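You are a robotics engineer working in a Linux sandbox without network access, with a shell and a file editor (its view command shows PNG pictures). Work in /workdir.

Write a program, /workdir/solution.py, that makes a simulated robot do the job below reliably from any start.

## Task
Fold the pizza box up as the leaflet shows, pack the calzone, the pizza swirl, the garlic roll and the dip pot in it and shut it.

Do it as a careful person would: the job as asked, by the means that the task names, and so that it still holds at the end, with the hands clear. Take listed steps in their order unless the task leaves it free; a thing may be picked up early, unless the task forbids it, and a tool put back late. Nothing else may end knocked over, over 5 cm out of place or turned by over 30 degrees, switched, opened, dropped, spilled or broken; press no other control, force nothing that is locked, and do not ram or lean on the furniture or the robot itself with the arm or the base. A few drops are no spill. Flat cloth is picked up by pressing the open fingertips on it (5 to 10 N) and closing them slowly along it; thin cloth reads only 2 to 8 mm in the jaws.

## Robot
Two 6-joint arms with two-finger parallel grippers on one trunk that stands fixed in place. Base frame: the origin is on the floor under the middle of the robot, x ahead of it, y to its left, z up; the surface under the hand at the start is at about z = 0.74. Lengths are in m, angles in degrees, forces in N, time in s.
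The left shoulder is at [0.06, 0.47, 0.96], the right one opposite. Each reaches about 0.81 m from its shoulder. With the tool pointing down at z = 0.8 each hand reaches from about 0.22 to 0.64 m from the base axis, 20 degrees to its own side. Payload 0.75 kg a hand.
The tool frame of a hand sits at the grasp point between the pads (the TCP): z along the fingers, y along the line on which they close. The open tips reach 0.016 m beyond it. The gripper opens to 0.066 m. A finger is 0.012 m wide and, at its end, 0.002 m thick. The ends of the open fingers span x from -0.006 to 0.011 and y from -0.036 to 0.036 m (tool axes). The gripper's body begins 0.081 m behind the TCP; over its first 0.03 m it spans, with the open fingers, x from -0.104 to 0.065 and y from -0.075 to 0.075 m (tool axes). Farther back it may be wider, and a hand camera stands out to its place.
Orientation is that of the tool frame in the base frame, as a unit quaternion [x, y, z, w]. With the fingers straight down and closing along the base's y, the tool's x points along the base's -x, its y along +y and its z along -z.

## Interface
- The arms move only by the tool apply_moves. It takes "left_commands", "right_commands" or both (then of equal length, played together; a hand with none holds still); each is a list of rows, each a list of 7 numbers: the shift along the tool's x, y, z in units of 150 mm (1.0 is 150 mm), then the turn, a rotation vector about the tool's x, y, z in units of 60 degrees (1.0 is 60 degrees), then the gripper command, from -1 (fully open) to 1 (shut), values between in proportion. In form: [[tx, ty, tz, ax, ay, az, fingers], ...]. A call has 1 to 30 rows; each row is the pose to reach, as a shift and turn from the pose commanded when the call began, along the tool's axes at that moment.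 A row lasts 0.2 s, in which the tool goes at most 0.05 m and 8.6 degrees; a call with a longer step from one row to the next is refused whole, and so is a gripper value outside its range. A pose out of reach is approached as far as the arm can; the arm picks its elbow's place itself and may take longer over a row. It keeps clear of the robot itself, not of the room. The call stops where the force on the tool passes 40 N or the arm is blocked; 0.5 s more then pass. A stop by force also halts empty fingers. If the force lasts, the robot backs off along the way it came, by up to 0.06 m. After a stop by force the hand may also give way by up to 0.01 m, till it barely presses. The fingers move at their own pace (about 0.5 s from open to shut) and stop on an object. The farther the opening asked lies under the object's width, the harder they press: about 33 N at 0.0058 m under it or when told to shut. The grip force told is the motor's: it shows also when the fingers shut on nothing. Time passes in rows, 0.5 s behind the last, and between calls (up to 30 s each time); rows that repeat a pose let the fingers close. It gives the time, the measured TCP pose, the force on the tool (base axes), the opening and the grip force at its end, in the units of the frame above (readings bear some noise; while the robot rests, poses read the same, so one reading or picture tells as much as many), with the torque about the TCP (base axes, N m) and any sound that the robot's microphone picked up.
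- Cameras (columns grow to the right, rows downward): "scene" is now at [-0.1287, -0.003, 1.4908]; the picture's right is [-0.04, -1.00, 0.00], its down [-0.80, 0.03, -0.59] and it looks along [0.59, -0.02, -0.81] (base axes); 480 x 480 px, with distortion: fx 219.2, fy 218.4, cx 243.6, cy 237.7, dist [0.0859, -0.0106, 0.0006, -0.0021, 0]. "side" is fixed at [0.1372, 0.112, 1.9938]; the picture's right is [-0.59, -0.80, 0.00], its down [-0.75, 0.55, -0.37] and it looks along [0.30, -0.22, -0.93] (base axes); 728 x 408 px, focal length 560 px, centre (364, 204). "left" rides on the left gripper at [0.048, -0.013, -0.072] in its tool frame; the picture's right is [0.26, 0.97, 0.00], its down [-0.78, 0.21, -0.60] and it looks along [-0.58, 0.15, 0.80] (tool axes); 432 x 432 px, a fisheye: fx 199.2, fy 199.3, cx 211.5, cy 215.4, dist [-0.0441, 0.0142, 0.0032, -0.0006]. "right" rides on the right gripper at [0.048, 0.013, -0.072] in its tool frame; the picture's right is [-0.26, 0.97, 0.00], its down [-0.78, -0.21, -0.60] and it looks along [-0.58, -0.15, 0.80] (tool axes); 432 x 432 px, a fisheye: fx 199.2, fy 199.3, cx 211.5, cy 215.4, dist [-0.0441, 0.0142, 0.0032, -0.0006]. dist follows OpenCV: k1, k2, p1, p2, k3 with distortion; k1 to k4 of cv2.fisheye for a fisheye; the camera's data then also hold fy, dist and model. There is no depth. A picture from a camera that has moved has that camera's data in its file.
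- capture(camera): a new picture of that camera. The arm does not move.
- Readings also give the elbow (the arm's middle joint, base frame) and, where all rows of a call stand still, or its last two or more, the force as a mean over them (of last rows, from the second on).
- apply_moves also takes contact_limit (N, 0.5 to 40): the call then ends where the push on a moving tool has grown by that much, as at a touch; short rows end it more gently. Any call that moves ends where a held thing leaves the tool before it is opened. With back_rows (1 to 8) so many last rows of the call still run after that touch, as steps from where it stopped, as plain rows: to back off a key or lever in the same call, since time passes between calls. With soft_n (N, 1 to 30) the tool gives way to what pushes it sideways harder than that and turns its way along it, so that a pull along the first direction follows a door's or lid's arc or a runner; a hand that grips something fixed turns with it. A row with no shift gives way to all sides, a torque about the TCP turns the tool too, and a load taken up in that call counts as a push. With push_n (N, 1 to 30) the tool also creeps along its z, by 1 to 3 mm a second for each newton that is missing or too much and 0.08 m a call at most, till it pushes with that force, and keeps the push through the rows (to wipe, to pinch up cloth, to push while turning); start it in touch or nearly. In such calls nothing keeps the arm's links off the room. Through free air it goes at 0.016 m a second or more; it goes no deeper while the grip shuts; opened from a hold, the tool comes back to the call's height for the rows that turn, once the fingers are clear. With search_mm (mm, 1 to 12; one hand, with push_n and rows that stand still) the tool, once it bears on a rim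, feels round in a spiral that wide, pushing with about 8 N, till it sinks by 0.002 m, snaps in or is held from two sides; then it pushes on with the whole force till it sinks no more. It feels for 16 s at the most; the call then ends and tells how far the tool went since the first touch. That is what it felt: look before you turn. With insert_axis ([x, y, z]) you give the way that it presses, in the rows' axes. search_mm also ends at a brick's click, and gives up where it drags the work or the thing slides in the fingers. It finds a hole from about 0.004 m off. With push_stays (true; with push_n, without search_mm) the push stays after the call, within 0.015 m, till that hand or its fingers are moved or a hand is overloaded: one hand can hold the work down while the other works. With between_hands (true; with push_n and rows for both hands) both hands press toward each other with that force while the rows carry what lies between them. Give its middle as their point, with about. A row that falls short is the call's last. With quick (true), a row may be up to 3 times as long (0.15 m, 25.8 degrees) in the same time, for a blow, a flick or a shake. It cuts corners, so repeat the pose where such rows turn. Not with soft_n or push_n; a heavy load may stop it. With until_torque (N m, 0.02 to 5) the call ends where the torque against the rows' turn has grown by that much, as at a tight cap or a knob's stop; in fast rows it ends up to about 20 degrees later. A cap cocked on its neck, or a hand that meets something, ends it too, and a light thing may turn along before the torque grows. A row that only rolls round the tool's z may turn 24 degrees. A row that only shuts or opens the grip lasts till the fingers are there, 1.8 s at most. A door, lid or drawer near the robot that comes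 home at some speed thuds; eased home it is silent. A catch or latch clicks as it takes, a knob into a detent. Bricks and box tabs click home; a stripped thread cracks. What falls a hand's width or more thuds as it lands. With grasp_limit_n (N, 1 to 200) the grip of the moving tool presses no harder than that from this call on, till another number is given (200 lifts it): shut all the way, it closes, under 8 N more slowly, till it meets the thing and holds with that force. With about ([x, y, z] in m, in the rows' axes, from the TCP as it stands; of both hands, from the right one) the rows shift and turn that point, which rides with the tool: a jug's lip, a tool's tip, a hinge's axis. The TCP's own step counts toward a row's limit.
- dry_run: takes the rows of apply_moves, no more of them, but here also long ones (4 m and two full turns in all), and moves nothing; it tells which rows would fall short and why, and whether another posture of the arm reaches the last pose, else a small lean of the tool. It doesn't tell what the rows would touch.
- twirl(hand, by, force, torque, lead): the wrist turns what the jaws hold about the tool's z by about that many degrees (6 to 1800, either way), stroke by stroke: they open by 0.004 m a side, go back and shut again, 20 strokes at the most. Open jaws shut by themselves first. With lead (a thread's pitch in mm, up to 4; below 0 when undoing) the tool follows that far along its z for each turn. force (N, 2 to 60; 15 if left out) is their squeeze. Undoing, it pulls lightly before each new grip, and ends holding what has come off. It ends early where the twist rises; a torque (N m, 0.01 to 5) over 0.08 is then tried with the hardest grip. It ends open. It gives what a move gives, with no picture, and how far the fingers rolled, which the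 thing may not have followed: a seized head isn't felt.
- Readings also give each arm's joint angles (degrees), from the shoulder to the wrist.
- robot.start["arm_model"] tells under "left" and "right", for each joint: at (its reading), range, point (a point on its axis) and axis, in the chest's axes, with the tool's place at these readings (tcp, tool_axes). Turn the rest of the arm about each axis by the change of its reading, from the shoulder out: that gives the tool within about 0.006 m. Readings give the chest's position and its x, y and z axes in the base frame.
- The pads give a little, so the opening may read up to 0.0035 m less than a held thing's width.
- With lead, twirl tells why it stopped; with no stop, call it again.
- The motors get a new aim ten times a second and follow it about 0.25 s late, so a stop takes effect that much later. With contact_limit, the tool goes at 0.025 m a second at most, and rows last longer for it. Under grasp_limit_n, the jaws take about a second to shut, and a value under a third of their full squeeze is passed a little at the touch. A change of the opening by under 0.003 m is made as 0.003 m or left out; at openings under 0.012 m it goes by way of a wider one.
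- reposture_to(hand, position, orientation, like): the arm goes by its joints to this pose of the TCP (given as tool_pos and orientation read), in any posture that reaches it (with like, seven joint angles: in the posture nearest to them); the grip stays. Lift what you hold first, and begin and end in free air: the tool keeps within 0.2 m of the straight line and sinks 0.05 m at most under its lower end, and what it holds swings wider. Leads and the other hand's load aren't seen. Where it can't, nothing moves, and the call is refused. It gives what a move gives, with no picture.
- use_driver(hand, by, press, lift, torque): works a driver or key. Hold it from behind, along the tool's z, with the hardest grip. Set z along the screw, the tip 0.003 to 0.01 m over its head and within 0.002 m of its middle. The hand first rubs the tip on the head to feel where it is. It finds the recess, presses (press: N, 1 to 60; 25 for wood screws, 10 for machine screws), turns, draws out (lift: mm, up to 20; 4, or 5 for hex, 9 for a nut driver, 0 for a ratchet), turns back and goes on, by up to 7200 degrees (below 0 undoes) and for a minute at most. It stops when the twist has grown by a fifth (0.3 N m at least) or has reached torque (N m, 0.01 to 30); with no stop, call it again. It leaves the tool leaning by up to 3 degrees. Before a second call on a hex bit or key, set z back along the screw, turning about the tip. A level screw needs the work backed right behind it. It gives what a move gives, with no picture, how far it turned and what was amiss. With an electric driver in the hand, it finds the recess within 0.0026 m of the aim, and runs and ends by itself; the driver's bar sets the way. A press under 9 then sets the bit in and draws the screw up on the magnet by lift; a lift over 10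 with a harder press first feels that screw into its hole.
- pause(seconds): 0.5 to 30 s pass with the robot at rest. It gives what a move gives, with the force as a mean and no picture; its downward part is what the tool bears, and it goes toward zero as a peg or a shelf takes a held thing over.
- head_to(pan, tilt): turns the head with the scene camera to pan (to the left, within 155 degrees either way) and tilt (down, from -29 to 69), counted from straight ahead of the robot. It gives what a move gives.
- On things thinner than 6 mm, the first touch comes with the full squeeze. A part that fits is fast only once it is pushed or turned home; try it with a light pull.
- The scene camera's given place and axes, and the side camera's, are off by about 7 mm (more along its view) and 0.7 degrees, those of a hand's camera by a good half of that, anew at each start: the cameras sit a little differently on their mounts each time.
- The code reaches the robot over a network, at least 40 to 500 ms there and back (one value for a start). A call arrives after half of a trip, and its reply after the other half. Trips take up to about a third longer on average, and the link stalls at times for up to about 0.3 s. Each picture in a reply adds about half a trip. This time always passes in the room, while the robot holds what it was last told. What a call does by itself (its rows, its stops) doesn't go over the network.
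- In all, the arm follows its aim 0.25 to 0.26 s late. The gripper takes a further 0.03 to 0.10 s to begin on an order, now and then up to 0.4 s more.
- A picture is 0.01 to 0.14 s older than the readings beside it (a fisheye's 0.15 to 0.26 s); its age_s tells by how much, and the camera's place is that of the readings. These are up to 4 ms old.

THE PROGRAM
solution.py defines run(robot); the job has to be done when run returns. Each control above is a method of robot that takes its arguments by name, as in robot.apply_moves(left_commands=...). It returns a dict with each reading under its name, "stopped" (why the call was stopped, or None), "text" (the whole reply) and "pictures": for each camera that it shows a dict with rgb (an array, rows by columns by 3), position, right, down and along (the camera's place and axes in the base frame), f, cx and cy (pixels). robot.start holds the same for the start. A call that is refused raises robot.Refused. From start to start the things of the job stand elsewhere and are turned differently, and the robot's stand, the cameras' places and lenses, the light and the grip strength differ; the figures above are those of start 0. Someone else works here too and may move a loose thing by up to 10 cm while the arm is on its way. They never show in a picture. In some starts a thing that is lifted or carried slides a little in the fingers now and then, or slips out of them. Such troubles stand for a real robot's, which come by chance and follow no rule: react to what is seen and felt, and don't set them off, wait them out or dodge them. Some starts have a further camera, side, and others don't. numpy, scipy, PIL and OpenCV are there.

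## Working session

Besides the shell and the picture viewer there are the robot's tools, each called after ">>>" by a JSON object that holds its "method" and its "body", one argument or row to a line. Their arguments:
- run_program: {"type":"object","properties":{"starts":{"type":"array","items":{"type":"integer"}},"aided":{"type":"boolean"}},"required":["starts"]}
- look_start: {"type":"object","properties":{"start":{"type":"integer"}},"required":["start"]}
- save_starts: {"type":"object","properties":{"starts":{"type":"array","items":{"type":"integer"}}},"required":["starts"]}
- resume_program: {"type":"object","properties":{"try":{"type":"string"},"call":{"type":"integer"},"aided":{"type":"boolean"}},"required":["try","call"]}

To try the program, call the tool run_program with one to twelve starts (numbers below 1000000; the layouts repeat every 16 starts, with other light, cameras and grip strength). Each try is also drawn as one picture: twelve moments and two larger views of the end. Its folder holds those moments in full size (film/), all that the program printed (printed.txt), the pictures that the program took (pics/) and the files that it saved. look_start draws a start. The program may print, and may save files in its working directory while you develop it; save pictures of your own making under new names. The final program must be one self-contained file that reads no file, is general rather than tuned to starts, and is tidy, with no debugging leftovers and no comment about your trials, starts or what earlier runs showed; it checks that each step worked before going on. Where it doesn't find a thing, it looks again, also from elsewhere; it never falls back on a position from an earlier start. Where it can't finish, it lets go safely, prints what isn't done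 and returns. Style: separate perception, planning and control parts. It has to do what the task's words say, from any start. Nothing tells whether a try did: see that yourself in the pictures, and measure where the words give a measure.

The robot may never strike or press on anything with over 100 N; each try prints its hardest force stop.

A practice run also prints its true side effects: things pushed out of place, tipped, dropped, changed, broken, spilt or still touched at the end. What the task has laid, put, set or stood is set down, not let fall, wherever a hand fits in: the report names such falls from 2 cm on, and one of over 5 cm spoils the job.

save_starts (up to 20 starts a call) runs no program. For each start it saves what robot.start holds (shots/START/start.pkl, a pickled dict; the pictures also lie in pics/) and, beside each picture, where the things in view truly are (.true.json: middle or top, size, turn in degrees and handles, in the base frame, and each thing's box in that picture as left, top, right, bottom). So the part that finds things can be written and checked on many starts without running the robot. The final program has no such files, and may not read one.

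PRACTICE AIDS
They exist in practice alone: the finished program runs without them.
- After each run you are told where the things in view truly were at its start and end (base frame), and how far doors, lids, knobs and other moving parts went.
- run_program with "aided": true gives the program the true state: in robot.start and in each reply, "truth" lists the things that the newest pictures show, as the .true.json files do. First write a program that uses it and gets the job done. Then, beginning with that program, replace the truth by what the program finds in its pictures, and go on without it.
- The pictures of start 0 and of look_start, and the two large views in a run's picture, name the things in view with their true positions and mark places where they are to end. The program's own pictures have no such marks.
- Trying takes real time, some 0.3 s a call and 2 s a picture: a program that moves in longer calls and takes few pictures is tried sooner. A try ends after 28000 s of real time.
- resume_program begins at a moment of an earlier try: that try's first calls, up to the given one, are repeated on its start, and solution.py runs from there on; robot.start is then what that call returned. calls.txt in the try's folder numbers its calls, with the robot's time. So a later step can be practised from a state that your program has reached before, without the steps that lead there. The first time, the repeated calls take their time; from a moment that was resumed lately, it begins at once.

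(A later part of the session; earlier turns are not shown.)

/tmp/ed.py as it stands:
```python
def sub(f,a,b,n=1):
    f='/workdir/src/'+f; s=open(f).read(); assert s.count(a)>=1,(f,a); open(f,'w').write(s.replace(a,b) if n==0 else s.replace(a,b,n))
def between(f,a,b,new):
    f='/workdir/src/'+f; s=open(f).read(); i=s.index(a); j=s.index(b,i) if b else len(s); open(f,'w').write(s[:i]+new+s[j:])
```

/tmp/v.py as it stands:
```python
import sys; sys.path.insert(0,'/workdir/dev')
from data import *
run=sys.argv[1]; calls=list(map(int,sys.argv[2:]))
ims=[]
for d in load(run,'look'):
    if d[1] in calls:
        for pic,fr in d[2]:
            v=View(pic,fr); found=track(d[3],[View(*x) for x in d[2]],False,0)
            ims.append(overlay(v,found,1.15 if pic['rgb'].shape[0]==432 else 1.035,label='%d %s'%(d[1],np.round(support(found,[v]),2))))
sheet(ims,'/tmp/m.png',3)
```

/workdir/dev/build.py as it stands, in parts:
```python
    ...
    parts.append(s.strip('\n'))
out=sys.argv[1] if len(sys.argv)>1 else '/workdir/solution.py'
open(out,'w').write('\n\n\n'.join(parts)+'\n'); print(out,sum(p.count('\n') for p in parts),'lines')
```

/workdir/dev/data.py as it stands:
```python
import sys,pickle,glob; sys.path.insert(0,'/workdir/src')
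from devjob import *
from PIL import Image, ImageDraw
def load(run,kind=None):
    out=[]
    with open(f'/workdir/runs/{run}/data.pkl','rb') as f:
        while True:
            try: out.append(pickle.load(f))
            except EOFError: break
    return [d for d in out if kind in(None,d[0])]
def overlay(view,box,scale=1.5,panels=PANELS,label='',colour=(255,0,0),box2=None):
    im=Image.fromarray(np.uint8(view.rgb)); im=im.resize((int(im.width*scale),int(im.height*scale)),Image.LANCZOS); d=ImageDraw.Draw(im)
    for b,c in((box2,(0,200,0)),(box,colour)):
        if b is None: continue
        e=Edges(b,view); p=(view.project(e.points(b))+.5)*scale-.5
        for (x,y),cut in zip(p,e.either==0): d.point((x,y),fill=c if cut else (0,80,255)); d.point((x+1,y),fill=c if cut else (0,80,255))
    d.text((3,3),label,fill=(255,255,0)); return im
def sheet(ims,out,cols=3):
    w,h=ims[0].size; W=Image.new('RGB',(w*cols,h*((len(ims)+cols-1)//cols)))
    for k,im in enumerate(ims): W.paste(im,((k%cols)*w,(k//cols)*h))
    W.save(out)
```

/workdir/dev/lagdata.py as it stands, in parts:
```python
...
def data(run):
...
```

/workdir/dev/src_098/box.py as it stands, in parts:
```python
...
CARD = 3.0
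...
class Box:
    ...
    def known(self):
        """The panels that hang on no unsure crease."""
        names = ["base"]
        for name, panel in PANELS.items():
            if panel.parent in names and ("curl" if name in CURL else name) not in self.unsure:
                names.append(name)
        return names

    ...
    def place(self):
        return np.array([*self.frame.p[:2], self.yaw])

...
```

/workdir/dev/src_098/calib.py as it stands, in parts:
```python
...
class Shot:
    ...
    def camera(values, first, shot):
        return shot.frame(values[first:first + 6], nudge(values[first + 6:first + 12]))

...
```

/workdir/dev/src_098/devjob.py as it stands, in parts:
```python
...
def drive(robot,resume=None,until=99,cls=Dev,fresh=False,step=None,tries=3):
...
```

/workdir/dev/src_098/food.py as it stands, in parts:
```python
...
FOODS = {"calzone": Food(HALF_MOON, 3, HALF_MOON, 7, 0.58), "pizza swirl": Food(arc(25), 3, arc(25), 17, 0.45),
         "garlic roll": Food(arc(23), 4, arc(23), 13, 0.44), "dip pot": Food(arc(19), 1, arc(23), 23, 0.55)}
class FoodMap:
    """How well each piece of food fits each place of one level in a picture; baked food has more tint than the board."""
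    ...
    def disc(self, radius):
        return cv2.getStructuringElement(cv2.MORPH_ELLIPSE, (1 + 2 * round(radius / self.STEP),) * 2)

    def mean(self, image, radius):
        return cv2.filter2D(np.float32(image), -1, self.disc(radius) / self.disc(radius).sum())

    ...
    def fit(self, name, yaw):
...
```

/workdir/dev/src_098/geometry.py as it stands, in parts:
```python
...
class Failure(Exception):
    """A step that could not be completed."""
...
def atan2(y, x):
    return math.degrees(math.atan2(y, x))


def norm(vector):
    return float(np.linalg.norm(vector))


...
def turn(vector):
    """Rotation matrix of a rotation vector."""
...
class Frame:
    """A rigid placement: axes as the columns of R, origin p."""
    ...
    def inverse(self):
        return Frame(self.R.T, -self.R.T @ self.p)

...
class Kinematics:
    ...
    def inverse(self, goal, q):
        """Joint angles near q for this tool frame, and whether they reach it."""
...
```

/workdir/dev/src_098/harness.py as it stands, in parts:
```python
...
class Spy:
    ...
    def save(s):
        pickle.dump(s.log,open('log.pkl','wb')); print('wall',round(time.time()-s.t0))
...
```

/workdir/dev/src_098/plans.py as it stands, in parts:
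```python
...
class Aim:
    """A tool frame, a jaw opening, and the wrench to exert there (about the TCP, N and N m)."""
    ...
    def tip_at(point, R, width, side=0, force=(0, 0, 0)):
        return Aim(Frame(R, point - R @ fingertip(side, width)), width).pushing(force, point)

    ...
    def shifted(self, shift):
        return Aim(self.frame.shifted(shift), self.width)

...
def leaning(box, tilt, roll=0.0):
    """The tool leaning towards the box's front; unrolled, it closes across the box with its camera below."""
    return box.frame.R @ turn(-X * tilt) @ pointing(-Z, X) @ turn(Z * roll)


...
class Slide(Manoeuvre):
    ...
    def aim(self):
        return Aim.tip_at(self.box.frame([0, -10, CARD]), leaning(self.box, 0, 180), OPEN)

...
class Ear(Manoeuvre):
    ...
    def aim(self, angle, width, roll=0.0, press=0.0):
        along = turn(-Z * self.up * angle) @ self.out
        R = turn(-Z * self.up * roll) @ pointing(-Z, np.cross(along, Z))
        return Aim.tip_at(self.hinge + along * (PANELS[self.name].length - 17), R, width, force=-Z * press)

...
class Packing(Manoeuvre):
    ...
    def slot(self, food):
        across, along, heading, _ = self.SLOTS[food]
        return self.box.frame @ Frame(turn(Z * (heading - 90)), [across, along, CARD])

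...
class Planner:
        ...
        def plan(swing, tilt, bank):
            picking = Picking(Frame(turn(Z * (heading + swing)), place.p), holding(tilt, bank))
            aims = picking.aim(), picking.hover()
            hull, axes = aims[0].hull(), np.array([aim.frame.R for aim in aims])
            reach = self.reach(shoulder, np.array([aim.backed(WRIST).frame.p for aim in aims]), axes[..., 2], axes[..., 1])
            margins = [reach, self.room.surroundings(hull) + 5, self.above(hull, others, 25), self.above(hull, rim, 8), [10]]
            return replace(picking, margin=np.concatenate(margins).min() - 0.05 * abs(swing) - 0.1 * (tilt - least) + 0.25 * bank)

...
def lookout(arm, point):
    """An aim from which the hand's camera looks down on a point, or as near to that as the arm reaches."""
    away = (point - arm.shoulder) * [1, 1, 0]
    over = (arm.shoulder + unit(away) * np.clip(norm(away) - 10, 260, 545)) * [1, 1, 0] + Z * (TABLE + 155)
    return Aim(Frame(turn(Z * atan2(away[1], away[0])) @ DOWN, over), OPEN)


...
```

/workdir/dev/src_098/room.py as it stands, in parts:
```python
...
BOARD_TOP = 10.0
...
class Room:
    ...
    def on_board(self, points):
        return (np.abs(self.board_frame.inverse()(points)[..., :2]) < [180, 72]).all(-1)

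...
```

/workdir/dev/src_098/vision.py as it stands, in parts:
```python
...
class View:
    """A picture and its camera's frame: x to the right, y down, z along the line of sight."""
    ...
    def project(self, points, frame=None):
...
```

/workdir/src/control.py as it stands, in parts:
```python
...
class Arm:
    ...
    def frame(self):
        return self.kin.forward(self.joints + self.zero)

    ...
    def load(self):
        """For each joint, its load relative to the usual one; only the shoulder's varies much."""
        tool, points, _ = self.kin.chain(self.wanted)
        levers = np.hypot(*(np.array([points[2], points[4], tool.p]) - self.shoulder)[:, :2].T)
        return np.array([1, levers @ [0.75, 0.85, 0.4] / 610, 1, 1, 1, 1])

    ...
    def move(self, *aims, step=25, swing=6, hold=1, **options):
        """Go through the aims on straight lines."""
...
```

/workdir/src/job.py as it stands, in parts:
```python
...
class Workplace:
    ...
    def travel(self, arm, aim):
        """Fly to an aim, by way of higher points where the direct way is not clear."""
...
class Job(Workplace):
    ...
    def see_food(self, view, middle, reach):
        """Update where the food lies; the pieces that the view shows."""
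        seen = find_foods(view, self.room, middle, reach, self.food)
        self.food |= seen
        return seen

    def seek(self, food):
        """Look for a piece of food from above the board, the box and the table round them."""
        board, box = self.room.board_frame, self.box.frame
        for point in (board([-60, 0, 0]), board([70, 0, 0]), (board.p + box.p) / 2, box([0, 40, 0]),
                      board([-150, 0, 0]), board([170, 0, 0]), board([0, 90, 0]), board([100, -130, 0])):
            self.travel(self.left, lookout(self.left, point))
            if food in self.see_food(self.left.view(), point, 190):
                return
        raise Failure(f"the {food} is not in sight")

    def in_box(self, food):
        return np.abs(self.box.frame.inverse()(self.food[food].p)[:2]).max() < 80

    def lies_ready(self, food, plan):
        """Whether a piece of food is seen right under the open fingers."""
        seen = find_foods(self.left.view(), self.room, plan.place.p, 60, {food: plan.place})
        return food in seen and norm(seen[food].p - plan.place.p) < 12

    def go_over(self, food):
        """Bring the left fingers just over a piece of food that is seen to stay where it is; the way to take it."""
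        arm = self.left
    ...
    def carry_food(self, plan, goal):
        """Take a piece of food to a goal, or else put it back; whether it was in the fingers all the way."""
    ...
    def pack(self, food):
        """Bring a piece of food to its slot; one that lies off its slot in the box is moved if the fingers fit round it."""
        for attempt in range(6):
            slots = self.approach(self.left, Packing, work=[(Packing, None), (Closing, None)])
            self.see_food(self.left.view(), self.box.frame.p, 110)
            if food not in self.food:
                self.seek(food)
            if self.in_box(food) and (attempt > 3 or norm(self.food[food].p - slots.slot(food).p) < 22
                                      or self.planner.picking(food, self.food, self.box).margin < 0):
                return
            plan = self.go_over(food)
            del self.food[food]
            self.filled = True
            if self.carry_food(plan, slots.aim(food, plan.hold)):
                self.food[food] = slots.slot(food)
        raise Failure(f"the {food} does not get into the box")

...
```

```bash
cd /workdir; cat src/food.py; grep -n "LOST" runs/0*/printed.txt | tail -20
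```

```text
from room import *

# ---------------------------------------------------------------------------
# Perception: the food
# ---------------------------------------------------------------------------


def arc(radius, middle=0.0, span=360):
    """Points on a circle and their inward normals, as rows of four."""
    return np.array([(radius * cos(a), middle + radius * sin(a), -cos(a), -sin(a)) for a in range(3, span, 6)])


@dataclass
class Food:
    """The outlines that bound a piece of food on its near and its far side, their heights, and the fit that finds it."""

    foot: np.ndarray
    foot_height: float
    top: np.ndarray
    top_height: float
    enough: float


HALF_MOON = np.r_[arc(41, -20, 180), [(x, -20, 0, 1) for x in range(-38, 39, 4)]]
FOODS = {"calzone": Food(HALF_MOON, 3, HALF_MOON, 7, 0.58), "pizza swirl": Food(arc(25), 3, arc(25), 17, 0.45),
         "garlic roll": Food(arc(23), 4, arc(23), 13, 0.44), "dip pot": Food(arc(19), 1, arc(23), 23, 0.55)}


class FoodMap:
    """How well each piece of food fits each place of one level in a picture; baked food has more tint than the board."""

    STEP, MARGIN = 1.25, 38

    def __init__(self, view, room, middle, reach, level):
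        self.view, self.planes = view, {}
        axes = [centre + np.arange(-reach - 45, reach + 45, self.STEP) for centre in middle[:2]]
        self.grid = np.stack(np.meshgrid(*axes, [TABLE + level], indexing="ij"), -1)[:, :, 0]
        self.away = (self.grid - view.frame.p)[..., :2]
        red, green, blue = np.moveaxis(np.log(cv2.GaussianBlur(view.rgb, (0, 0), 0.5) + 10), -1, 0)
        tint = (red + green) / 2 - blue
        self.images = {"tint": tint - np.percentile(tint[view.usable > 0], 20), "shade": view.shade}
        self.usable = np.maximum(view.usable, np.float32(red - green > 0.35))
        board = view.project(room.board_frame(np.stack(np.meshgrid(range(-150, 151, 10), range(-40, 41, 10), [0]), -1)[:, :, 0]))
        wood = View.at(self.images["tint"], board)[View.at(view.usable, board) > 0.99]
        wood = np.clip(np.percentile(wood, 60), 0.2, 0.6) if len(wood) > 30 else 0.4
        tops = view.project(self.grid + Z * 20)
        steep = np.linalg.norm(self.away, axis=2) < 1.5 * (view.frame.p[2] - TABLE - level)
        self.seen = steep & (View.at(self.usable, tops) > 0.99)
        red, green, tint = (View.at(image, tops) for image in (red, green, self.images["tint"]))
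        warm = self.mean(np.clip((tint - 0.06) / 0.12, 0, 1), 18)
        spiral = np.clip(self.mean(self.marks(green - red) > 0.04, 19) * warm / 0.35, 0, 1)
        specks = np.clip(self.mean(np.minimum(self.marks(red), 0.08), 12) / 0.015, 0, 1)
        golden = np.clip((self.mean(tint, 14) / wood - 1.1) / 0.25, 0, 1)
        self.looks = dict(zip(FOODS, (golden * (1 - spiral), spiral, warm * specks * (1 - spiral), 1 - warm)))

    def disc(self, radius):
        return cv2.getStructuringElement(cv2.MORPH_ELLIPSE, (1 + 2 * round(radius / self.STEP),) * 2)

    def mean(self, image, radius):
        return cv2.filter2D(np.float32(image), -1, self.disc(radius) / self.disc(radius).sum())

    def marks(self, image):
        """How far small spots and thin lines lie below their surroundings."""
        return cv2.morphologyEx(image, cv2.MORPH_BLACKHAT, self.disc(3.5))

    def slopes(self, image, height, side):
        """The direction in which a level plane of an image rises; side 1 keeps only near edges, -1 only far ones."""
        if (image, height, side) not in self.planes:
            pixels = self.view.project(self.grid + Z * height)
            plane = cv2.morphologyEx(View.at(self.images[image], pixels), cv2.MORPH_CLOSE, self.disc(2.5))
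            slope = np.dstack(np.gradient(cv2.GaussianBlur(plane, (0, 0), 1.0)))
            kept = (View.at(self.usable, pixels) > 0.99) & (side * (slope * self.away).sum(-1) >= 0)
            self.planes[image, height, side] = slope * (kept / np.hypot(np.linalg.norm(slope, axis=2), 0.025))[..., None]
        return self.planes[image, height, side]

    def response(self, image, outline, height, yaw=0, side=0):
        """For each place, the mean rise of an image into an outline."""
        slopes = self.slopes(image, height, side)
        R, kernel = turn(Z * yaw)[:2, :2], np.zeros((2 * self.MARGIN + 1, 2 * self.MARGIN + 1, 2), np.float32)
        np.add.at(kernel, tuple(np.rint(outline[:, :2] @ R.T / self.STEP + self.MARGIN).astype(int).T), outline[:, 2:] @ R.T)
        return sum(cv2.filter2D(np.float32(slopes[..., i]), -1, kernel[..., i]) for i in (0, 1)) / len(outline)

    def fit(self, name, yaw):
        food = FOODS[name]
        near, top = self.response("tint", food.foot, food.foot_height, yaw, 1), (food.top, food.top_height)
        if name == "dip pot":
            shape = (near + self.response("shade", *top) - self.response("tint", *top)) / 2
        elif name == "garlic roll":
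            shape = near + np.maximum(self.response("tint", *top, yaw, -1), self.response("shade", *top) / 2)
        else:
            shape = near + self.response("tint", *top, yaw, -1)
        return shape * self.looks[name] * self.seen


def find_foods(view, room, middle, reach, known):
    """The frames of the pieces that a picture shows round a point; a piece is believed sooner where it was last."""
    maps = [FoodMap(view, room, middle, reach, level) for level in (BOARD_TOP, CARD / 2)]
    on_board = room.on_board(maps[0].grid)
    grid = np.where(on_board[..., None], maps[0].grid, maps[1].grid)

    def within(point, radius):
        return np.linalg.norm((grid - point)[..., :2], axis=-1) < radius

    fits, free, found = {}, within(middle, reach), {}
    for name, food in FOODS.items():
        yaws = range(0, 360, 6) if name == "calzone" else [0]
        fits[name] = np.array([np.where(on_board, maps[0].fit(name, yaw), maps[1].fit(name, yaw)) for yaw in yaws]) - food.enough
        fits[name] += 0.2 * within(known[name].p, 15) if name in known else 0
    while fits:
        name = max(fits, key=lambda name: (fits[name] * free).max())
        fit = fits.pop(name) * free
        if fit.max() > 0:
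            yaw, i, j = np.unravel_index(fit.argmax(), fit.shape)
            found[name] = Frame(turn(Z * 6 * yaw), grid[i, j])
            free &= ~within(grid[i, j], 38)
    return found
runs/065_start42/printed.txt:2:LOST calzone 160
runs/065_start45/printed.txt:4:LOST calzone 141
runs/065_start45/printed.txt:8:LOST calzone 161
runs/083_start49/printed.txt:1:LOST 1046
runs/084_start64/printed.txt:2:LOST 1256
runs/084_start77/printed.txt:1:LOST 1066
runs/085_start74/printed.txt:2:LOST 1081
runs/098_start145/printed.txt:1:LOST 866
```

```bash
cd /workdir; tail -25 runs/098_start145/detail.txt | cut -c1-200; python - <<'E'
import pickle
log=pickle.load(open('/workdir/runs/098_start145/log.pkl','rb'))
last=None
for c,n,k,r in log:
    if 845<=c<=885:
        for t in r.get('truth') or []:
            if t['name']=='calzone':
                s=([round(1000*v) for v in t['centre']],t['yaw'],t['tilt'])
                if s!=last: print(c,n,s,[round(1000*v) for v in r['left_tool_pos']],r['left_grip_width'],(r.get('stopped') or '')[:60]); T=t
                last=s
print(T)
E
```

```text
892 t1716 foods piz [393. 114. 750.] e2 dip [552. 132. 750.] e4 gar [473. 127. 750.] e2
895 t1725 foods gar [473. 124. 750.] e1 piz [397. 115. 750.] e5
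895 t1725 FAIL pack the calzone the calzone is not in sight ['pack', 'seek'] nFE=90 nS=90 FW=89 WT=92 IW=87 nBE=89 fFE=90 BW=39 nW=88 FL=75 LID=20 fW=87 fBE=89 fS=90 box 349 -83 741 yaw 11 tilt 0
901 t1742 look 1 at [349.  -83.   10.8] moved [1.1 0.8 0.3] err [-1.2 -0.9 -0.2] 
903 t1744 foods
906 t1749 foods piz [392. 116. 750.] e1 gar [471. 124. 750.] e1
909 t1758 foods piz [392. 116. 750.] e1 gar [472. 126. 750.] e1 dip [548. 132. 750.] e2
912 t1766 foods piz [394. 115. 750.] e2 gar [471. 122. 750.] e3 dip [544. 130. 750.] e7
915 t1774 foods piz [392. 113. 750.] e3
918 t1784 foods piz [385. 116. 750.] e7
921 t1793 foods gar [472. 126. 750.] e1 dip [551. 136. 750.] e3
924 t1802 foods piz [393. 114. 750.] e2 gar [476. 124. 750.] e4 dip [552. 132. 750.] e4
927 t1812 foods gar [472. 124. 750.] e1 piz [397. 115. 750.] e5
927 t1812 FAIL pack the calzone the calzone is not in sight ['pack', 'seek'] nFE=90 nS=90 FW=89 WT=92 IW=87 nBE=89 fFE=90 BW=39 nW=88 FL=75 LID=20 fW=87 fBE=89 fS=90 box 349 -83 741 yaw 11 tilt 0
933 t1829 look 1 at [349.  -83.   10.8] moved [1.2 0.9 0.2] err [-1.3 -0.9 -0.2] 
935 t1831 foods
938 t1835 foods piz [394. 116. 750.] e2 gar [472. 123. 750.] e2
941 t1844 foods piz [393. 116. 750.] e1 gar [472. 126. 750.] e1 dip [548. 132. 750.] e2
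944 t1853 foods piz [392. 116. 750.] e0 gar [471. 122. 750.] e3 dip [544. 129. 750.] e8
947 t1861 foods piz [392. 113. 750.] e3
950 t1870 foods piz [385. 117. 750.] e7
953 t1879 foods gar [472. 126. 750.] e1 dip [551. 136. 750.] e3
956 t1888 foods piz [393. 114. 750.] e2 gar [473. 126. 750.] e1 dip [552. 131. 750.] e4
959 t1897 foods gar [472. 124. 750.] e1 piz [397. 115. 750.] e5
959 t1897 FAIL pack the calzone the calzone is not in sight ['pack', 'seek'] nFE=90 nS=90 FW=89 WT=92 IW=87 nBE=89 fFE=90 BW=39 nW=88 FL=75 LID=20 fW=87 fBE=89 fS=90 box 349 -83 741 yaw 11 tilt 0Traceback (most recent call last):
  File "<stdin>", line 9, in <module>
KeyError: 'left_tool_pos'
```

```bash
cd /workdir; python - <<'E'
import pickle
log=pickle.load(open('/workdir/runs/098_start145/log.pkl','rb'))
last=None
for c,n,k,r in log:
    if 845<=c<=885 and 'left_tool_pos' in r:
        for t in r.get('truth') or []:
            if t['name']=='calzone':
                s=([round(1000*v) for v in t['centre']],t['yaw'],t['tilt'])
                if s!=last: print(c,n,s,[round(1000*v) for v in r['left_tool_pos']],r['left_grip_width'],(r.get('stopped') or '')[:60]); T=t
                last=s
print(T)
E
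python /tmp/v.py 098_start145 871 880 >/dev/null; ls runs/098_start145/pics | tail -32 | head -8
```

```text
846 apply_moves ([313, 108, 762], -78.0, 0) [371, 124, 897] 0.066 
861 apply_moves ([308, 108, 762], -79.0, 0) [314, 112, 778] 0.0428 
862 apply_moves ([309, 110, 816], -78.0, 0) [314, 113, 832] 0.0428 
863 apply_moves ([361, -56, 762], -167.0, 105) [312, -60, 833] 0.0138 stopped in row 6 (left hand): the held thing left the tool; 
{'name': 'calzone', 'centre': [0.361, -0.056, 0.762], 'size': [0.086, 0.042, 0.023], 'yaw': -167.0, 'tilt': 105, 'foot_top_z': [0.739, 0.786]}
948_left.json
948_left.png
951_left.json
951_left.png
954_left.json
954_left.png
957_left.json
957_left.pngTraceback (most recent call last):
  File "/tmp/v.py", line 10, in <module>
    sheet(ims,'/tmp/m.png',3)
    ~~~~~^^^^^^^^^^^^^^^^^^^^
  File "/workdir/dev/data.py", line 19, in sheet
    w,h=ims[0].size; W=Image.new('RGB',(w*cols,h*((len(ims)+cols-1)//cols)))
        ~~~^^^
IndexError: list index out of range
```

View /tmp/m.png

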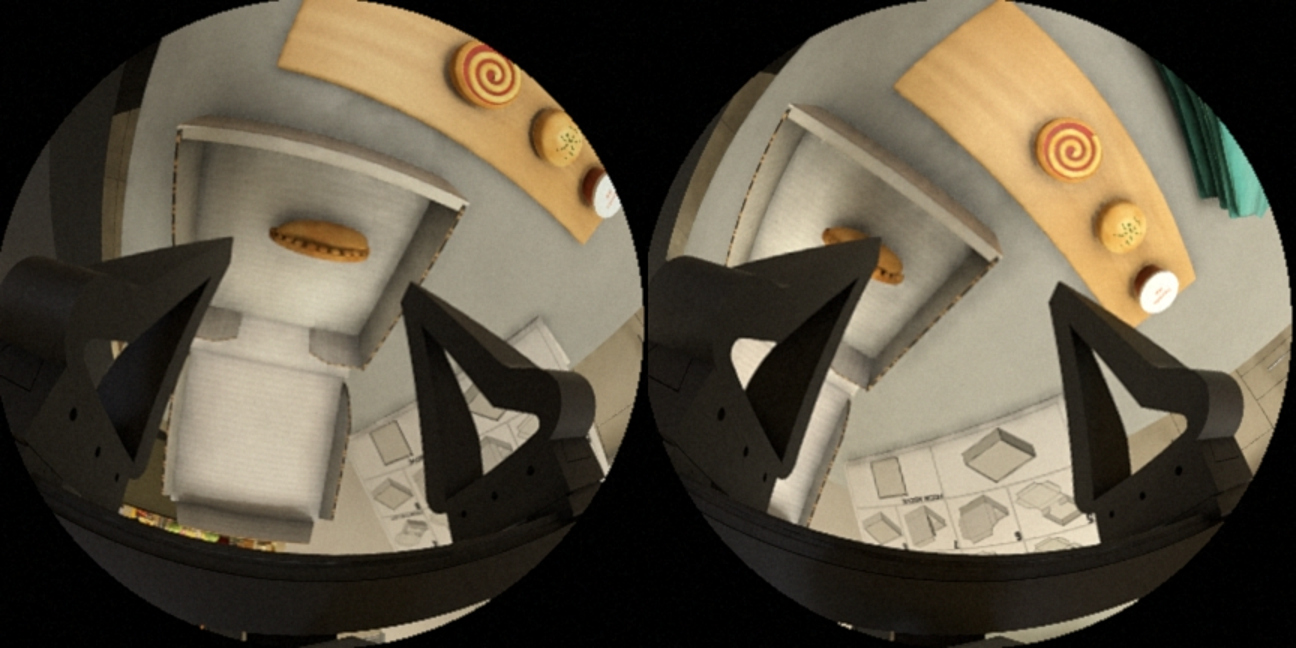

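```bash
cd /workdir; cat > /tmp/up.py <<'E'
import sys,pickle; sys.path.insert(0,'/workdir/src')
from devjob import *
from PIL import Image
f=open('/workdir/runs/098_start145/data.pkl','rb'); D=[]
while True:
    try: D.append(pickle.load(f))
    except EOFError: break
ims=[]
for d in D:
    if d[0]=='foods' and 866<d[1]<896:
        _,c,pic,fr,mid,reach,room,box,P,T=d
        v=View(pic,fr); m=FoodMap(v,room,np.array([361,-56,742.]),15,0)
        px=v.project(m.grid+Z*20); rgb=np.dstack([View.at(np.float32(v.rgb[...,i]),px) for i in range(3)]); t=View.at(m.images['tint'],px)
        print(c,(fr.p-[361,-56,742]).round(),t.max().round(2),m.seen.mean().round(2))
        ims.append(np.vstack([rgb,np.dstack([np.clip(t*200,0,255)]*3)]))
Image.fromarray(np.uint8(np.hstack(ims))).resize((len(ims)*96*3//2,96*3)).save('/tmp/m.png')
E
python /tmp/up.py
```

```text
871 [-49. 102. 217.] 1.38 0.97
874 [-35. 208. 235.] 0.4 0.09
877 [ 82. 215. 232.] 1.55 0.84
880 [-21. 117. 234.] 1.39 0.65
883 [-78.  85. 233.] 1.41 0.96
886 [-118.  207.  234.] 1.52 0.99
889 [115. 257. 230.] 1.44 0.31
892 [  9. 290. 230.] 0.77 0.28
895 [ 46. 174. 232.] 1.54 0.84
```

View /tmp/m.png

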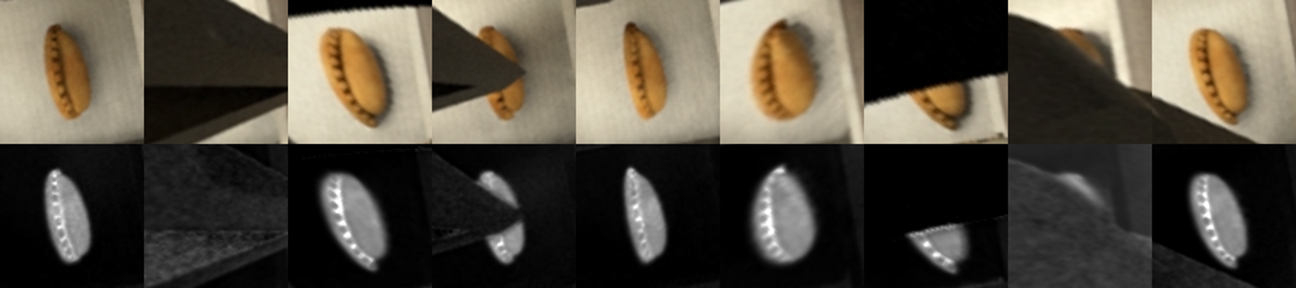

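```bash
cd /workdir; cat > /tmp/e2.py <<'E'
exec(open('/tmp/ed.py').read())
sub('food.py','''        self.looks = dict(zip(FOODS, (golden * (1 - spiral), spiral, warm * specks * (1 - spiral), 1 - warm)))
''','''        self.looks = dict(zip(FOODS, (golden * (1 - spiral), spiral, warm * specks * (1 - spiral), 1 - warm)))
        self.crust = cv2.morphologyEx(np.uint8(tint > 1.2 * wood), cv2.MORPH_OPEN, self.disc(5))
''')
s=open('/workdir/src/food.py').read()
s+='''

def find_upended(view, room, middle, reach, known):
    """The frame of a patch of crust that is no piece lying flat, with x towards its flat face; or None.

    Standing on edge, a piece shows a straight foot where that face is towards the camera.
    """
    plane = FoodMap(view, room, middle, reach, CARD / 2)
    count, labels = cv2.connectedComponents(plane.crust)
    for patch in (labels == label for label in range(1, count)):
        centre, whole = plane.grid[patch].mean(0), plane.seen[cv2.dilate(np.uint8(patch), plane.disc(4)) > 0].all()
        if whole and 900 < patch.sum() * plane.STEP ** 2 < 3600 and all(norm(place.p - centre) > 35 for place in known.values()):
            points = (plane.grid[patch] - centre)[:, :2]
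            across = np.linalg.eigh(np.cov(points.T))[1][:, 0]
            across *= np.sign(across @ plane.away[patch].mean(0))
            straight = np.mean((points @ across) ** 3) > 0.18 * np.std(points @ across) ** 3
            return Frame(turn(Z * (atan2(across[1], across[0]) + 180 * straight)), centre + Z * BOARD_TOP * room.on_board(centre))
    return None
'''
open('/workdir/src/food.py','w').write(s)
sub('plans.py','''@dataclass
class Picking:''','''def toppling(box, place):
    """The shut left fingers behind a piece of food that stands on edge, and beyond it; in the box they keep off the walls."""
    ends = box.frame.inverse()(place([[-32, 0, 32], [22, 0, 32]]))
    if np.abs(ends.mean(0)[:2]).max() < 95:
        ends[:, :2] = ends[:, :2].clip(-76, 76)
    return [Aim.tip_at(box.frame(end), leaning(box, 15), 0) for end in ends]


@dataclass
class Picking:''')
between('job.py','    def seek(self, food):','    def in_box(','''    def seek(self, food):
        """Look for a piece of food from above the board, the box and the table round them; one on edge is laid flat."""
        board, box, upended = self.room.board_frame, self.box.frame, None
        for point in (board([-60, 0, 0]), board([70, 0, 0]), (board.p + box.p) / 2, box([0, 40, 0]),
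                      board([-150, 0, 0]), board([170, 0, 0]), board([0, 90, 0]), board([100, -130, 0])):
            self.travel(self.left, lookout(self.left, point))
            view = self.left.view()
            if food in self.see_food(view, point, 190):
                return
            upended = find_upended(view, self.room, point, 190, self.food) if upended is None else upended
        self.food.pop(food, None)
        if upended is not None and all(norm(place.p - upended.p) > 35 for place in self.food.values()):
            behind, beyond = toppling(self.box, upended)
            self.travel(self.left, behind.shifted(Z * 80))
            self.left.reach(behind.shifted(Z * 25), behind, step=12)
            self.left.move(beyond, step=4)
            self.left.move(beyond.shifted(Z * 80))
        raise Failure(f"the {food} is not seen lying flat")

''')
sub('job.py','''        """Bring a piece of food to its slot; one that lies off its slot in the box is moved if the fingers fit round it."""
''','''        """Set a piece of food down in its slot; one that fell into the box or lies off its slot is moved if the fingers fit."""
        placed = False
''')
sub('job.py','''(attempt > 3 or norm(self.food[food].p - slots.slot(food).p) < 22''','''(attempt > 3 or placed and norm(self.food[food].p - slots.slot(food).p) < 22''')
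sub('job.py','''            if self.carry_food(plan, slots.aim(food, plan.hold)):
''','''            placed = self.carry_food(plan, slots.aim(food, plan.hold))
            if placed:
''')
E
python /tmp/e2.py; grep -n "def on_board" -A4 src/room.py; cat > /tmp/up2.py <<'E'
import sys,pickle,glob; sys.path.insert(0,'/workdir/src')
from devjob import *
def load(p):
    f=open(p,'rb')
    while True:
        try: yield pickle.load(f)
        except EOFError: return
for d in load('/workdir/runs/098_start145/data.pkl'):
    if d[0]=='foods' and 866<d[1]<896:
        _,c,pic,fr,mid,reach,room,box,P,T=d
        v=View(pic,fr); k={n:p for n,p in P.items() if n!='calzone'}
        u=find_upended(v,room,mid,reach,k); print(c,u and (u.p.round(),round(u.yaw)))
n=0
for r in sorted(glob.glob('/workdir/runs/098_*/data.pkl')):
    if '145' in r: continue
    for d in load(r):
        if d[0]=='foods':
            _,c,pic,fr,mid,reach,room,box,P,T=d
            u=find_upended(View(pic,fr),room,mid,190,P); n+=1
            if u: print(r[14:26],c,u.p.round(),list(P))
print(n)
E
python /tmp/up2.py
```

```text
36:    def on_board(self, points):
37-        return (np.abs(self.board_frame.inverse()(points)[..., :2]) < [180, 72]).all(-1)
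38-
39-    def surroundings(self, points):
40-        """How far points stay from the robot's platform, which overhangs the table, and from what lies behind the board."""
871 None
874 None
877 (array([363., -60., 742.]), -66)
880 None
883 None
886 (array([362., -63., 742.]), -82)
889 None
892 None
895 None
123
```

```bash
cd /workdir; cat > /tmp/up3.py <<'E'
exec(open('/tmp/up2.py').read().split('for d in load')[0])
for d in load('/workdir/runs/098_start145/data.pkl'):
    if d[0]=='foods' and 866<d[1]<896:
        _,c,pic,fr,mid,reach,room,box,P,T=d
        plane=FoodMap(View(pic,fr),room,mid,reach,CARD/2)
        count, labels = cv2.connectedComponents(plane.crust)
        for patch in (labels == label for label in range(1, count)):
            centre=plane.grid[patch].mean(0)
            if norm(centre-[361,-56,742])<40:
                pts=(plane.grid[patch]-centre)[:,:2]; a=np.linalg.eigh(np.cov(pts.T))[1][:,0]; a*=np.sign(a@plane.away[patch].mean(0))
                print(c,centre.round(),patch.sum()*1.56,plane.seen[cv2.dilate(np.uint8(patch), plane.disc(4)) > 0].mean(),np.mean((pts@a)**3)/np.std(pts@a)**3)
E
python /tmp/up3.py; grep -n "usable" src/vision.py | head
```

```text
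871 [361. -60. 742.] 1837.68 0.9448867115737906 -0.07241478556239409
877 [363. -60. 742.] 2293.2000000000003 1.0 -0.05078732672005992
880 [334. -64. 742.] 252.72 0.5866261398176292 -0.0027880854510617917
880 [384. -53. 742.] 521.04 0.7690941385435168 0.03880667576232921
883 [361. -59. 742.] 1639.56 0.9698189134808853 -0.09863664594546503
886 [362. -63. 742.] 2695.6800000000003 1.0 -0.004758084715222758
889 [387. -47. 742.] 416.52000000000004 0.7139874739039666 -0.06538877311311725
895 [363. -60. 742.] 2107.56 0.9972557628979144 -0.047591498423228275
28:        self.usable = 1.0 - cv2.dilate(dark, np.ones((7, 7)))
59:            self.slopes[blur] = np.dstack([g * self.usable * blur for g in np.gradient(smooth)[::-1]])
67:        return self.at(self.rgb, pixels), self.at(self.usable, pixels) > 0.99
153:        return strength / (strength + 0.03) - DOUBT * view.at(view.usable, pixels)
267:            hits.append(edges.match(view, pixels, 1.5)[1][view.at(view.usable, pixels[None])[0] > 0.99])
```

```bash
cd /workdir; python - <<'E'
exec(open('/tmp/ed.py').read())
sub('food.py','''plane.disc(4)) > 0].all()''','''plane.disc(4)) > 0].mean() > 0.92''')
E
python /tmp/up2.py; cat > solution.py <<'E'
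import sys; sys.path.insert(0,'/workdir/src')
from devjob import *
def run(robot): drive(robot,resume='098_start145/ck_12.pkl',fresh=866)
E
```

```text
871 (array([361., -60., 742.]), -77)
874 None
877 (array([363., -60., 742.]), -66)
880 None
883 (array([361., -59., 742.]), -77)
886 (array([362., -63., 742.]), -82)
889 None
892 None
895 (array([363., -60., 742.]), -70)
123
```

>>> {"method": "resume_program", "body": {
  "try": "098_start145",
  "call": 866,
  "aided": true
}}

```text
start 145: the program ran to its end; ended at 2074 s after 250 calls; force stops 2, the hardest at 40 N; side effects: none; picture: runs/101_start145/film.png
truly, at the start (base frame, m): pizza box middle [0.437, -0.193, 0.741], turned 173.0 degrees; calzone middle [0.313, 0.108, 0.762], turned -78.0 degrees; pizza box inside top [0.437, -0.194, 0.743], turned 173.0 degrees; pizza swirl middle [0.392, 0.116, 0.76], turned -44.0 degrees; garlic roll middle [0.472, 0.125, 0.762], turned -84.0 degrees; dip pot middle [0.549, 0.134, 0.762], turned -74.0 degrees; pizza box right front ear middle [0.338, -0.057, 0.741], turned to -0.0 degrees (shut 90.0, open 0.0); pizza box right side middle [0.322, -0.179, 0.741], turned to 0.0 degrees (shut 90.0, open 0.0); folded class t-shirt middle [0.426, 0.323, 0.791], turned -90.0 degrees; pizza box front wall middle [0.452, -0.073, 0.741], turned to -0.0 degrees (shut 90.0, open 0.0); pizza box wall top middle [0.455, -0.046, 0.741], turned to -0.0 degrees (shut 90.0, open 0.0); cooling board middle [0.432, 0.121, 0.745], turned -84.0 degrees; pizza box inner wall middle [0.459, -0.019, 0.741], turned to 0.0 degrees (shut 90.0, open 0.0); folded class t-shirt middle [0.428, 0.33, 0.771], turned -89.0 degrees; folded class t-shirt middle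 [0.416, 0.324, 0.75], turned -91.0 degrees; pizza box right back ear middle [0.308, -0.298, 0.741], turned to 0.0 degrees (shut 90.0, open 0.0)
truly, at the end (base frame, m): pizza box middle [0.349, -0.085, 0.741], turned -170.0 degrees; calzone middle [0.298, -0.062, 0.755], turned 101.0 degrees; pizza box inside top [0.349, -0.087, 0.743], turned -170.0 degrees; pizza swirl middle [0.377, -0.039, 0.753], turned -66.0 degrees; garlic roll middle [0.391, -0.11, 0.755], turned -126.0 degrees; dip pot middle [0.327, -0.139, 0.755], turned -105.0 degrees; folded class t-shirt middle [0.426, 0.323, 0.791], turned -90.0 degrees; folded class t-shirt middle [0.428, 0.33, 0.771], turned -89.0 degrees; folded class t-shirt middle [0.416, 0.324, 0.75], turned -91.0 degrees; pizza box back wall middle [0.366, -0.181, 0.766], turned to 87.9 degrees (shut 90.0, open 0.0); pizza box left back ear middle [0.429, -0.166, 0.766], turned to 89.4 degrees (shut 90.0, open 0.0)
truly, parts that move: pizza box right front ear turns from 90 (shut) to 0 (open) degrees: -0 at the start, -56.3 to 162 on the way, 89.6 at the end; pizza box right side turns from 90 (shut) to 0 (open) degrees: 0 at the start, 0 to 155 on the way, 89.4 at the end; pizza box front wall turns from 90 (shut) to 0 (open) degrees: -0 at the start, -3.4 to 90.6 on the way, 89.4 at the end; pizza box wall top turns from 90 (shut) to 0 (open) degrees: -0 at the start, -0.1 to 98.3 on the way, 92.1 at the end; pizza box inner wall turns from 90 (shut) to 0 (open) degrees: 0 at the start, 0 to 109.7 on the way, 87.1 at the end; pizza box right back ear turns from 90 (shut) to 0 (open) degrees: 0 at the start, -56.8 to 163.8 on the way, 89.4 at the end; pizza box left front ear turns from 90 (shut) to 0 (open) degrees: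 -0 at the start, -28.5 to 162.9 on the way, 89.6 at the end; pizza box back wall turns from 90 (shut) to 0 (open) degrees: -0 at the start, -1 to 90.5 on the way, 87.9 at the end
FAIL pack the calzone 901 the calzone is not seen lying flat seek
LOST 925
1116 t2073 END shut the lid  | nFE=90 nS=89 FW=89 WT=92 IW=87 nBE=89 fFE=90 BW=88 nW=88 FL=87 LID=93 fW=88 fBE=89 fS=89 box 349 -85 741 yaw 10 tilt 0
wall 248
```

```bash
cd /workdir; grep -v "^[0-9]* t[0-9]* foods$" runs/101_start145/detail.txt | cut -c1-130 | head -40; python - <<'E'
import pickle
log=pickle.load(open('/workdir/runs/101_start145/log.pkl','rb'))
last=None
for c,n,k,r in log:
    if 'left_tool_pos' in r:
        for t in r.get('truth') or []:
            if t['name']=='calzone':
                s=([round(1000*v) for v in t['centre']],t['yaw'],t['tilt'])
                if s!=last: print(c,n,s,[round(1000*v) for v in r['left_tool_pos']],r['left_grip_width'],(r.get('stopped') or '')[:60]); T=t
                last=s
E
```

```text
869 t1656 look 1 at [349.  -83.   10.8] moved [0. 0. 0.] err [-1.  -0.6 -0.4] 
874 t1662 foods piz [392. 116. 750.] e1 gar [471. 124. 750.] e1
877 t1670 foods piz [393. 116. 750.] e1 gar [473. 126. 750.] e1 dip [548. 132. 750.] e2
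880 t1678 foods piz [394. 115. 750.] e2 gar [471. 122. 750.] e3 dip [545. 129. 750.] e7
883 t1686 foods piz [394. 118. 750.] e3
886 t1695 foods piz [383. 116. 750.] e9
889 t1704 foods gar [472. 126. 750.] e1 dip [549. 134. 750.] e0
892 t1713 foods piz [393. 117. 750.] e1 dip [552. 131. 750.] e4 gar [474. 123. 750.] e3
895 t1722 foods gar [473. 124. 750.] e1 piz [397. 115. 750.] e5 dip [547. 133. 750.] e2
901 t1741 FAIL pack the calzone the calzone is not seen lying flat ['pack', 'seek'] nFE=90 nS=90 FW=89 WT=92 IW=87 nBE=89 fFE=90 B
907 t1753 look 1 at [349.  -83.   10.8] moved [1.  0.6 0.4] err [-1.1 -0.7 -0.5] 
909 t1755 foods cal [370. -95. 742.] e2
912 t1762 foods cal [373. -92. 742.] e3
917 t1769 ready calzone True off 2
922 STOP stopped in row 4 (left hand): the held thing left the tool; the commanded pose is now the measured one
928 t1792 look 1 at [350.  -83.   10.5] moved [2.1 0.7 0.2] err [-1.6 -1.  -0.3] 
930 t1794 foods cal [368. -99. 742.] e3
933 t1801 foods cal [372. -99. 742.] e2
939 t1809 ready calzone True off 2
956 t1838 look 1 at [354.  -88.   10.4] moved [ 5.6 -4.   0.2] err [-1.7 -0.1 -0.8] 
958 t1840 foods cal [304. -71. 742.] e6
958 t1840 nFE=90 nS=90 FW=89 WT=92 IW=87 nBE=89 fFE=90 BW=37 nW=88 FL=75 LID=20 fW=87 fBE=89 fS=90 box 354 -88 741 yaw 10 tilt 0
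958 t1840 done pack the calzone
961 t1844 look 1 at [354.  -88.   10.4] moved [1.7 0.1 0.8] err [-1.7  0.1 -0.8] 
963 t1846 foods cal [304. -65. 742.] e2
966 t1851 foods piz [396. 114. 750.] e4 gar [471. 124. 750.] e2
972 t1859 ready pizza swirl True off 4
987 t1883 look 1 at [354.  -88.   10.4] moved [ 1.7 -0.1  0.8] err [-1.8  0.1 -0.9] 
989 t1885 foods piz [382. -44. 742.] e3 cal [301. -70. 742.] e6
989 t1885 nFE=90 nS=90 FW=89 WT=92 IW=87 nBE=89 fFE=90 BW=37 nW=88 FL=75 LID=20 fW=87 fBE=89 fS=90 box 354 -88 741 yaw 10 tilt 0
989 t1885 done pack the pizza swirl
992 t1888 look 1 at [354.  -88.   10.4] moved [ 1.8 -0.1  0.9] err [-1.8  0.3 -0.8] 
994 t1890 foods piz [382. -44. 742.] e3 cal [300. -69. 742.] e5
997 t1896 foods dip [552. 132. 750.] e4 gar [471. 124. 750.] e2
1003 t1904 ready garlic roll True off 2
1020 t1931 look 1 at [354.  -88.   10.4] moved [ 1.8 -0.3  0.8] err [-1.6 -0.  -0.9] 
1022 t1933 foods gar [ 394. -114.  742.] e3 piz [381. -44. 742.] e3 cal [301. -69. 742.] e5
1022 t1933 nFE=90 nS=90 FW=89 WT=92 IW=87 nBE=89 fFE=90 BW=37 nW=88 FL=75 LID=20 fW=87 fBE=89 fS=90 box 354 -88 741 yaw 10 tilt 0
1022 t1933 done pack the garlic roll
1025 t1937 look 1 at [354.  -88.   10.4] moved [1.6 0.  0.9] err [-2.1  0.1 -0.8] 
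0 start ([361, -56, 762], -167.0, 105) [311, -58, 916] 0.0495 
900 apply_moves ([371, -94, 755], -166.0, 0) [376, -76, 801] 0.0 
921 apply_moves ([372, -98, 755], -167.0, 0) [380, -79, 767] 0.037 
922 apply_moves ([371, -98, 755], -167.0, 0) [379, -81, 811] 0.007 stopped in row 4 (left hand): the held thing left the tool; 
940 apply_moves ([373, -101, 755], -167.0, 0) [377, -88, 769] 0.0655 
941 apply_moves ([374, -101, 755], -168.0, 0) [378, -88, 769] 0.0655 
942 apply_moves ([375, -102, 755], -168.0, 0) [379, -89, 769] 0.0655 
943 apply_moves ([376, -105, 755], -167.0, 0) [381, -88, 768] 0.0357 
944 apply_moves ([375, -103, 817], -167.0, 0) [379, -86, 831] 0.0357 
945 apply_moves ([301, -63, 815], 101.0, 1) [314, -61, 838] 0.0357 
946 apply_moves ([302, -65, 765], 101.0, 0) [316, -63, 788] 0.0357 
947 apply_moves ([303, -63, 765], 101.0, 0) [317, -62, 787] 0.0357 
948 apply_moves ([302, -63, 767], 101.0, 1) [315, -61, 789] 0.0357 
949 apply_moves ([302, -65, 755], 101.0, 0) [316, -64, 777] 0.0357 
950 apply_moves ([302, -64, 755], 101.0, 0) [316, -62, 777] 0.0357 
951 apply_moves ([302, -65, 757], 101.0, 1) [316, -64, 779] 0.0357 
952 apply_moves ([302, -65, 755], 101.0, 0) [315, -63, 780] 0.0467 
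1049 apply_moves ([299, -67, 755], 101.0, 0) [336, -132, 765] 0.0548 
1063 apply_moves ([298, -67, 755], 101.0, 0) [306, 9, 808] 0.0 
1068 apply_moves ([299, -67, 755], 101.0, 0) [306, 8, 808] 0.0 
1069 apply_moves ([299, -66, 755], 101.0, 0) [295, 68, 870] 0.0 
1086 apply_moves ([298, -63, 755], 101.0, 0) [326, -8, 858] 0.0617 
1087 apply_moves ([298, -62, 755], 101.0, 0) [326, -8, 858] 0.0617 
1096 apply_moves ([299, -62, 755], 101.0, 0) [329, -14, 849] 0.037 
1103 apply_moves ([298, -63, 755], 101.0, 0) [330, -10, 825] 0.0343 
1104 apply_moves ([298, -62, 755], 101.0, 0) [324, -1, 823] 0.0617 
```

```bash
cd /workdir; cat dev/build.py; python dev/build.py; wc solution.py; awk '{ if (length($0)>130) print FILENAME": "FNR": "length($0) }' solution.py | head -40; python - <<'E'
import ast,re,collections
src=open('/workdir/solution.py').read(); t=ast.parse(src)
words=collections.Counter(re.findall(r'[A-Za-z_]\w*',re.sub(r'""".*?"""','',src,flags=re.S)))
for n in ast.walk(t):
    names=[]
    if isinstance(n,(ast.FunctionDef,ast.ClassDef)): names=[n.name]
    elif isinstance(n,(ast.Import,ast.ImportFrom)): names=[a.asname or a.name for a in n.names]
    elif isinstance(n,ast.Assign): names=[x.id if isinstance(x,ast.Name) else x.attr for tt in n.targets for x in ast.walk(tt) if isinstance(x,(ast.Name,ast.Attribute))]
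    for k in names:
        if words[k]<2 and not k.startswith('__'): print('unused',k,n.lineno)
E
```

```text
import re,sys
parts=[]
for n in 'geometry box vision calib room food plans control job'.split():
    s=open(f'/workdir/src/{n}.py').read()
    s=re.sub(r'^from (geometry|box|vision|calib|room|food|plans|control) import \*\n+','',s,flags=re.M)
    parts.append(s.strip('\n'))
out=sys.argv[1] if len(sys.argv)>1 else '/workdir/solution.py'
open(out,'w').write('\n\n\n'.join(parts)+'\n'); print(out,sum(p.count('\n') for p in parts),'lines')
/workdir/solution.py 2514 lines
  2539  14207 121172 solution.py
solution.py: 731: 132
solution.py: 1227: 145
solution.py: 1270: 133
solution.py: 1281: 144
solution.py: 1314: 136
solution.py: 1405: 136
solution.py: 1435: 133
solution.py: 1749: 133
solution.py: 2071: 135
solution.py: 2152: 132
unused run 2530
```

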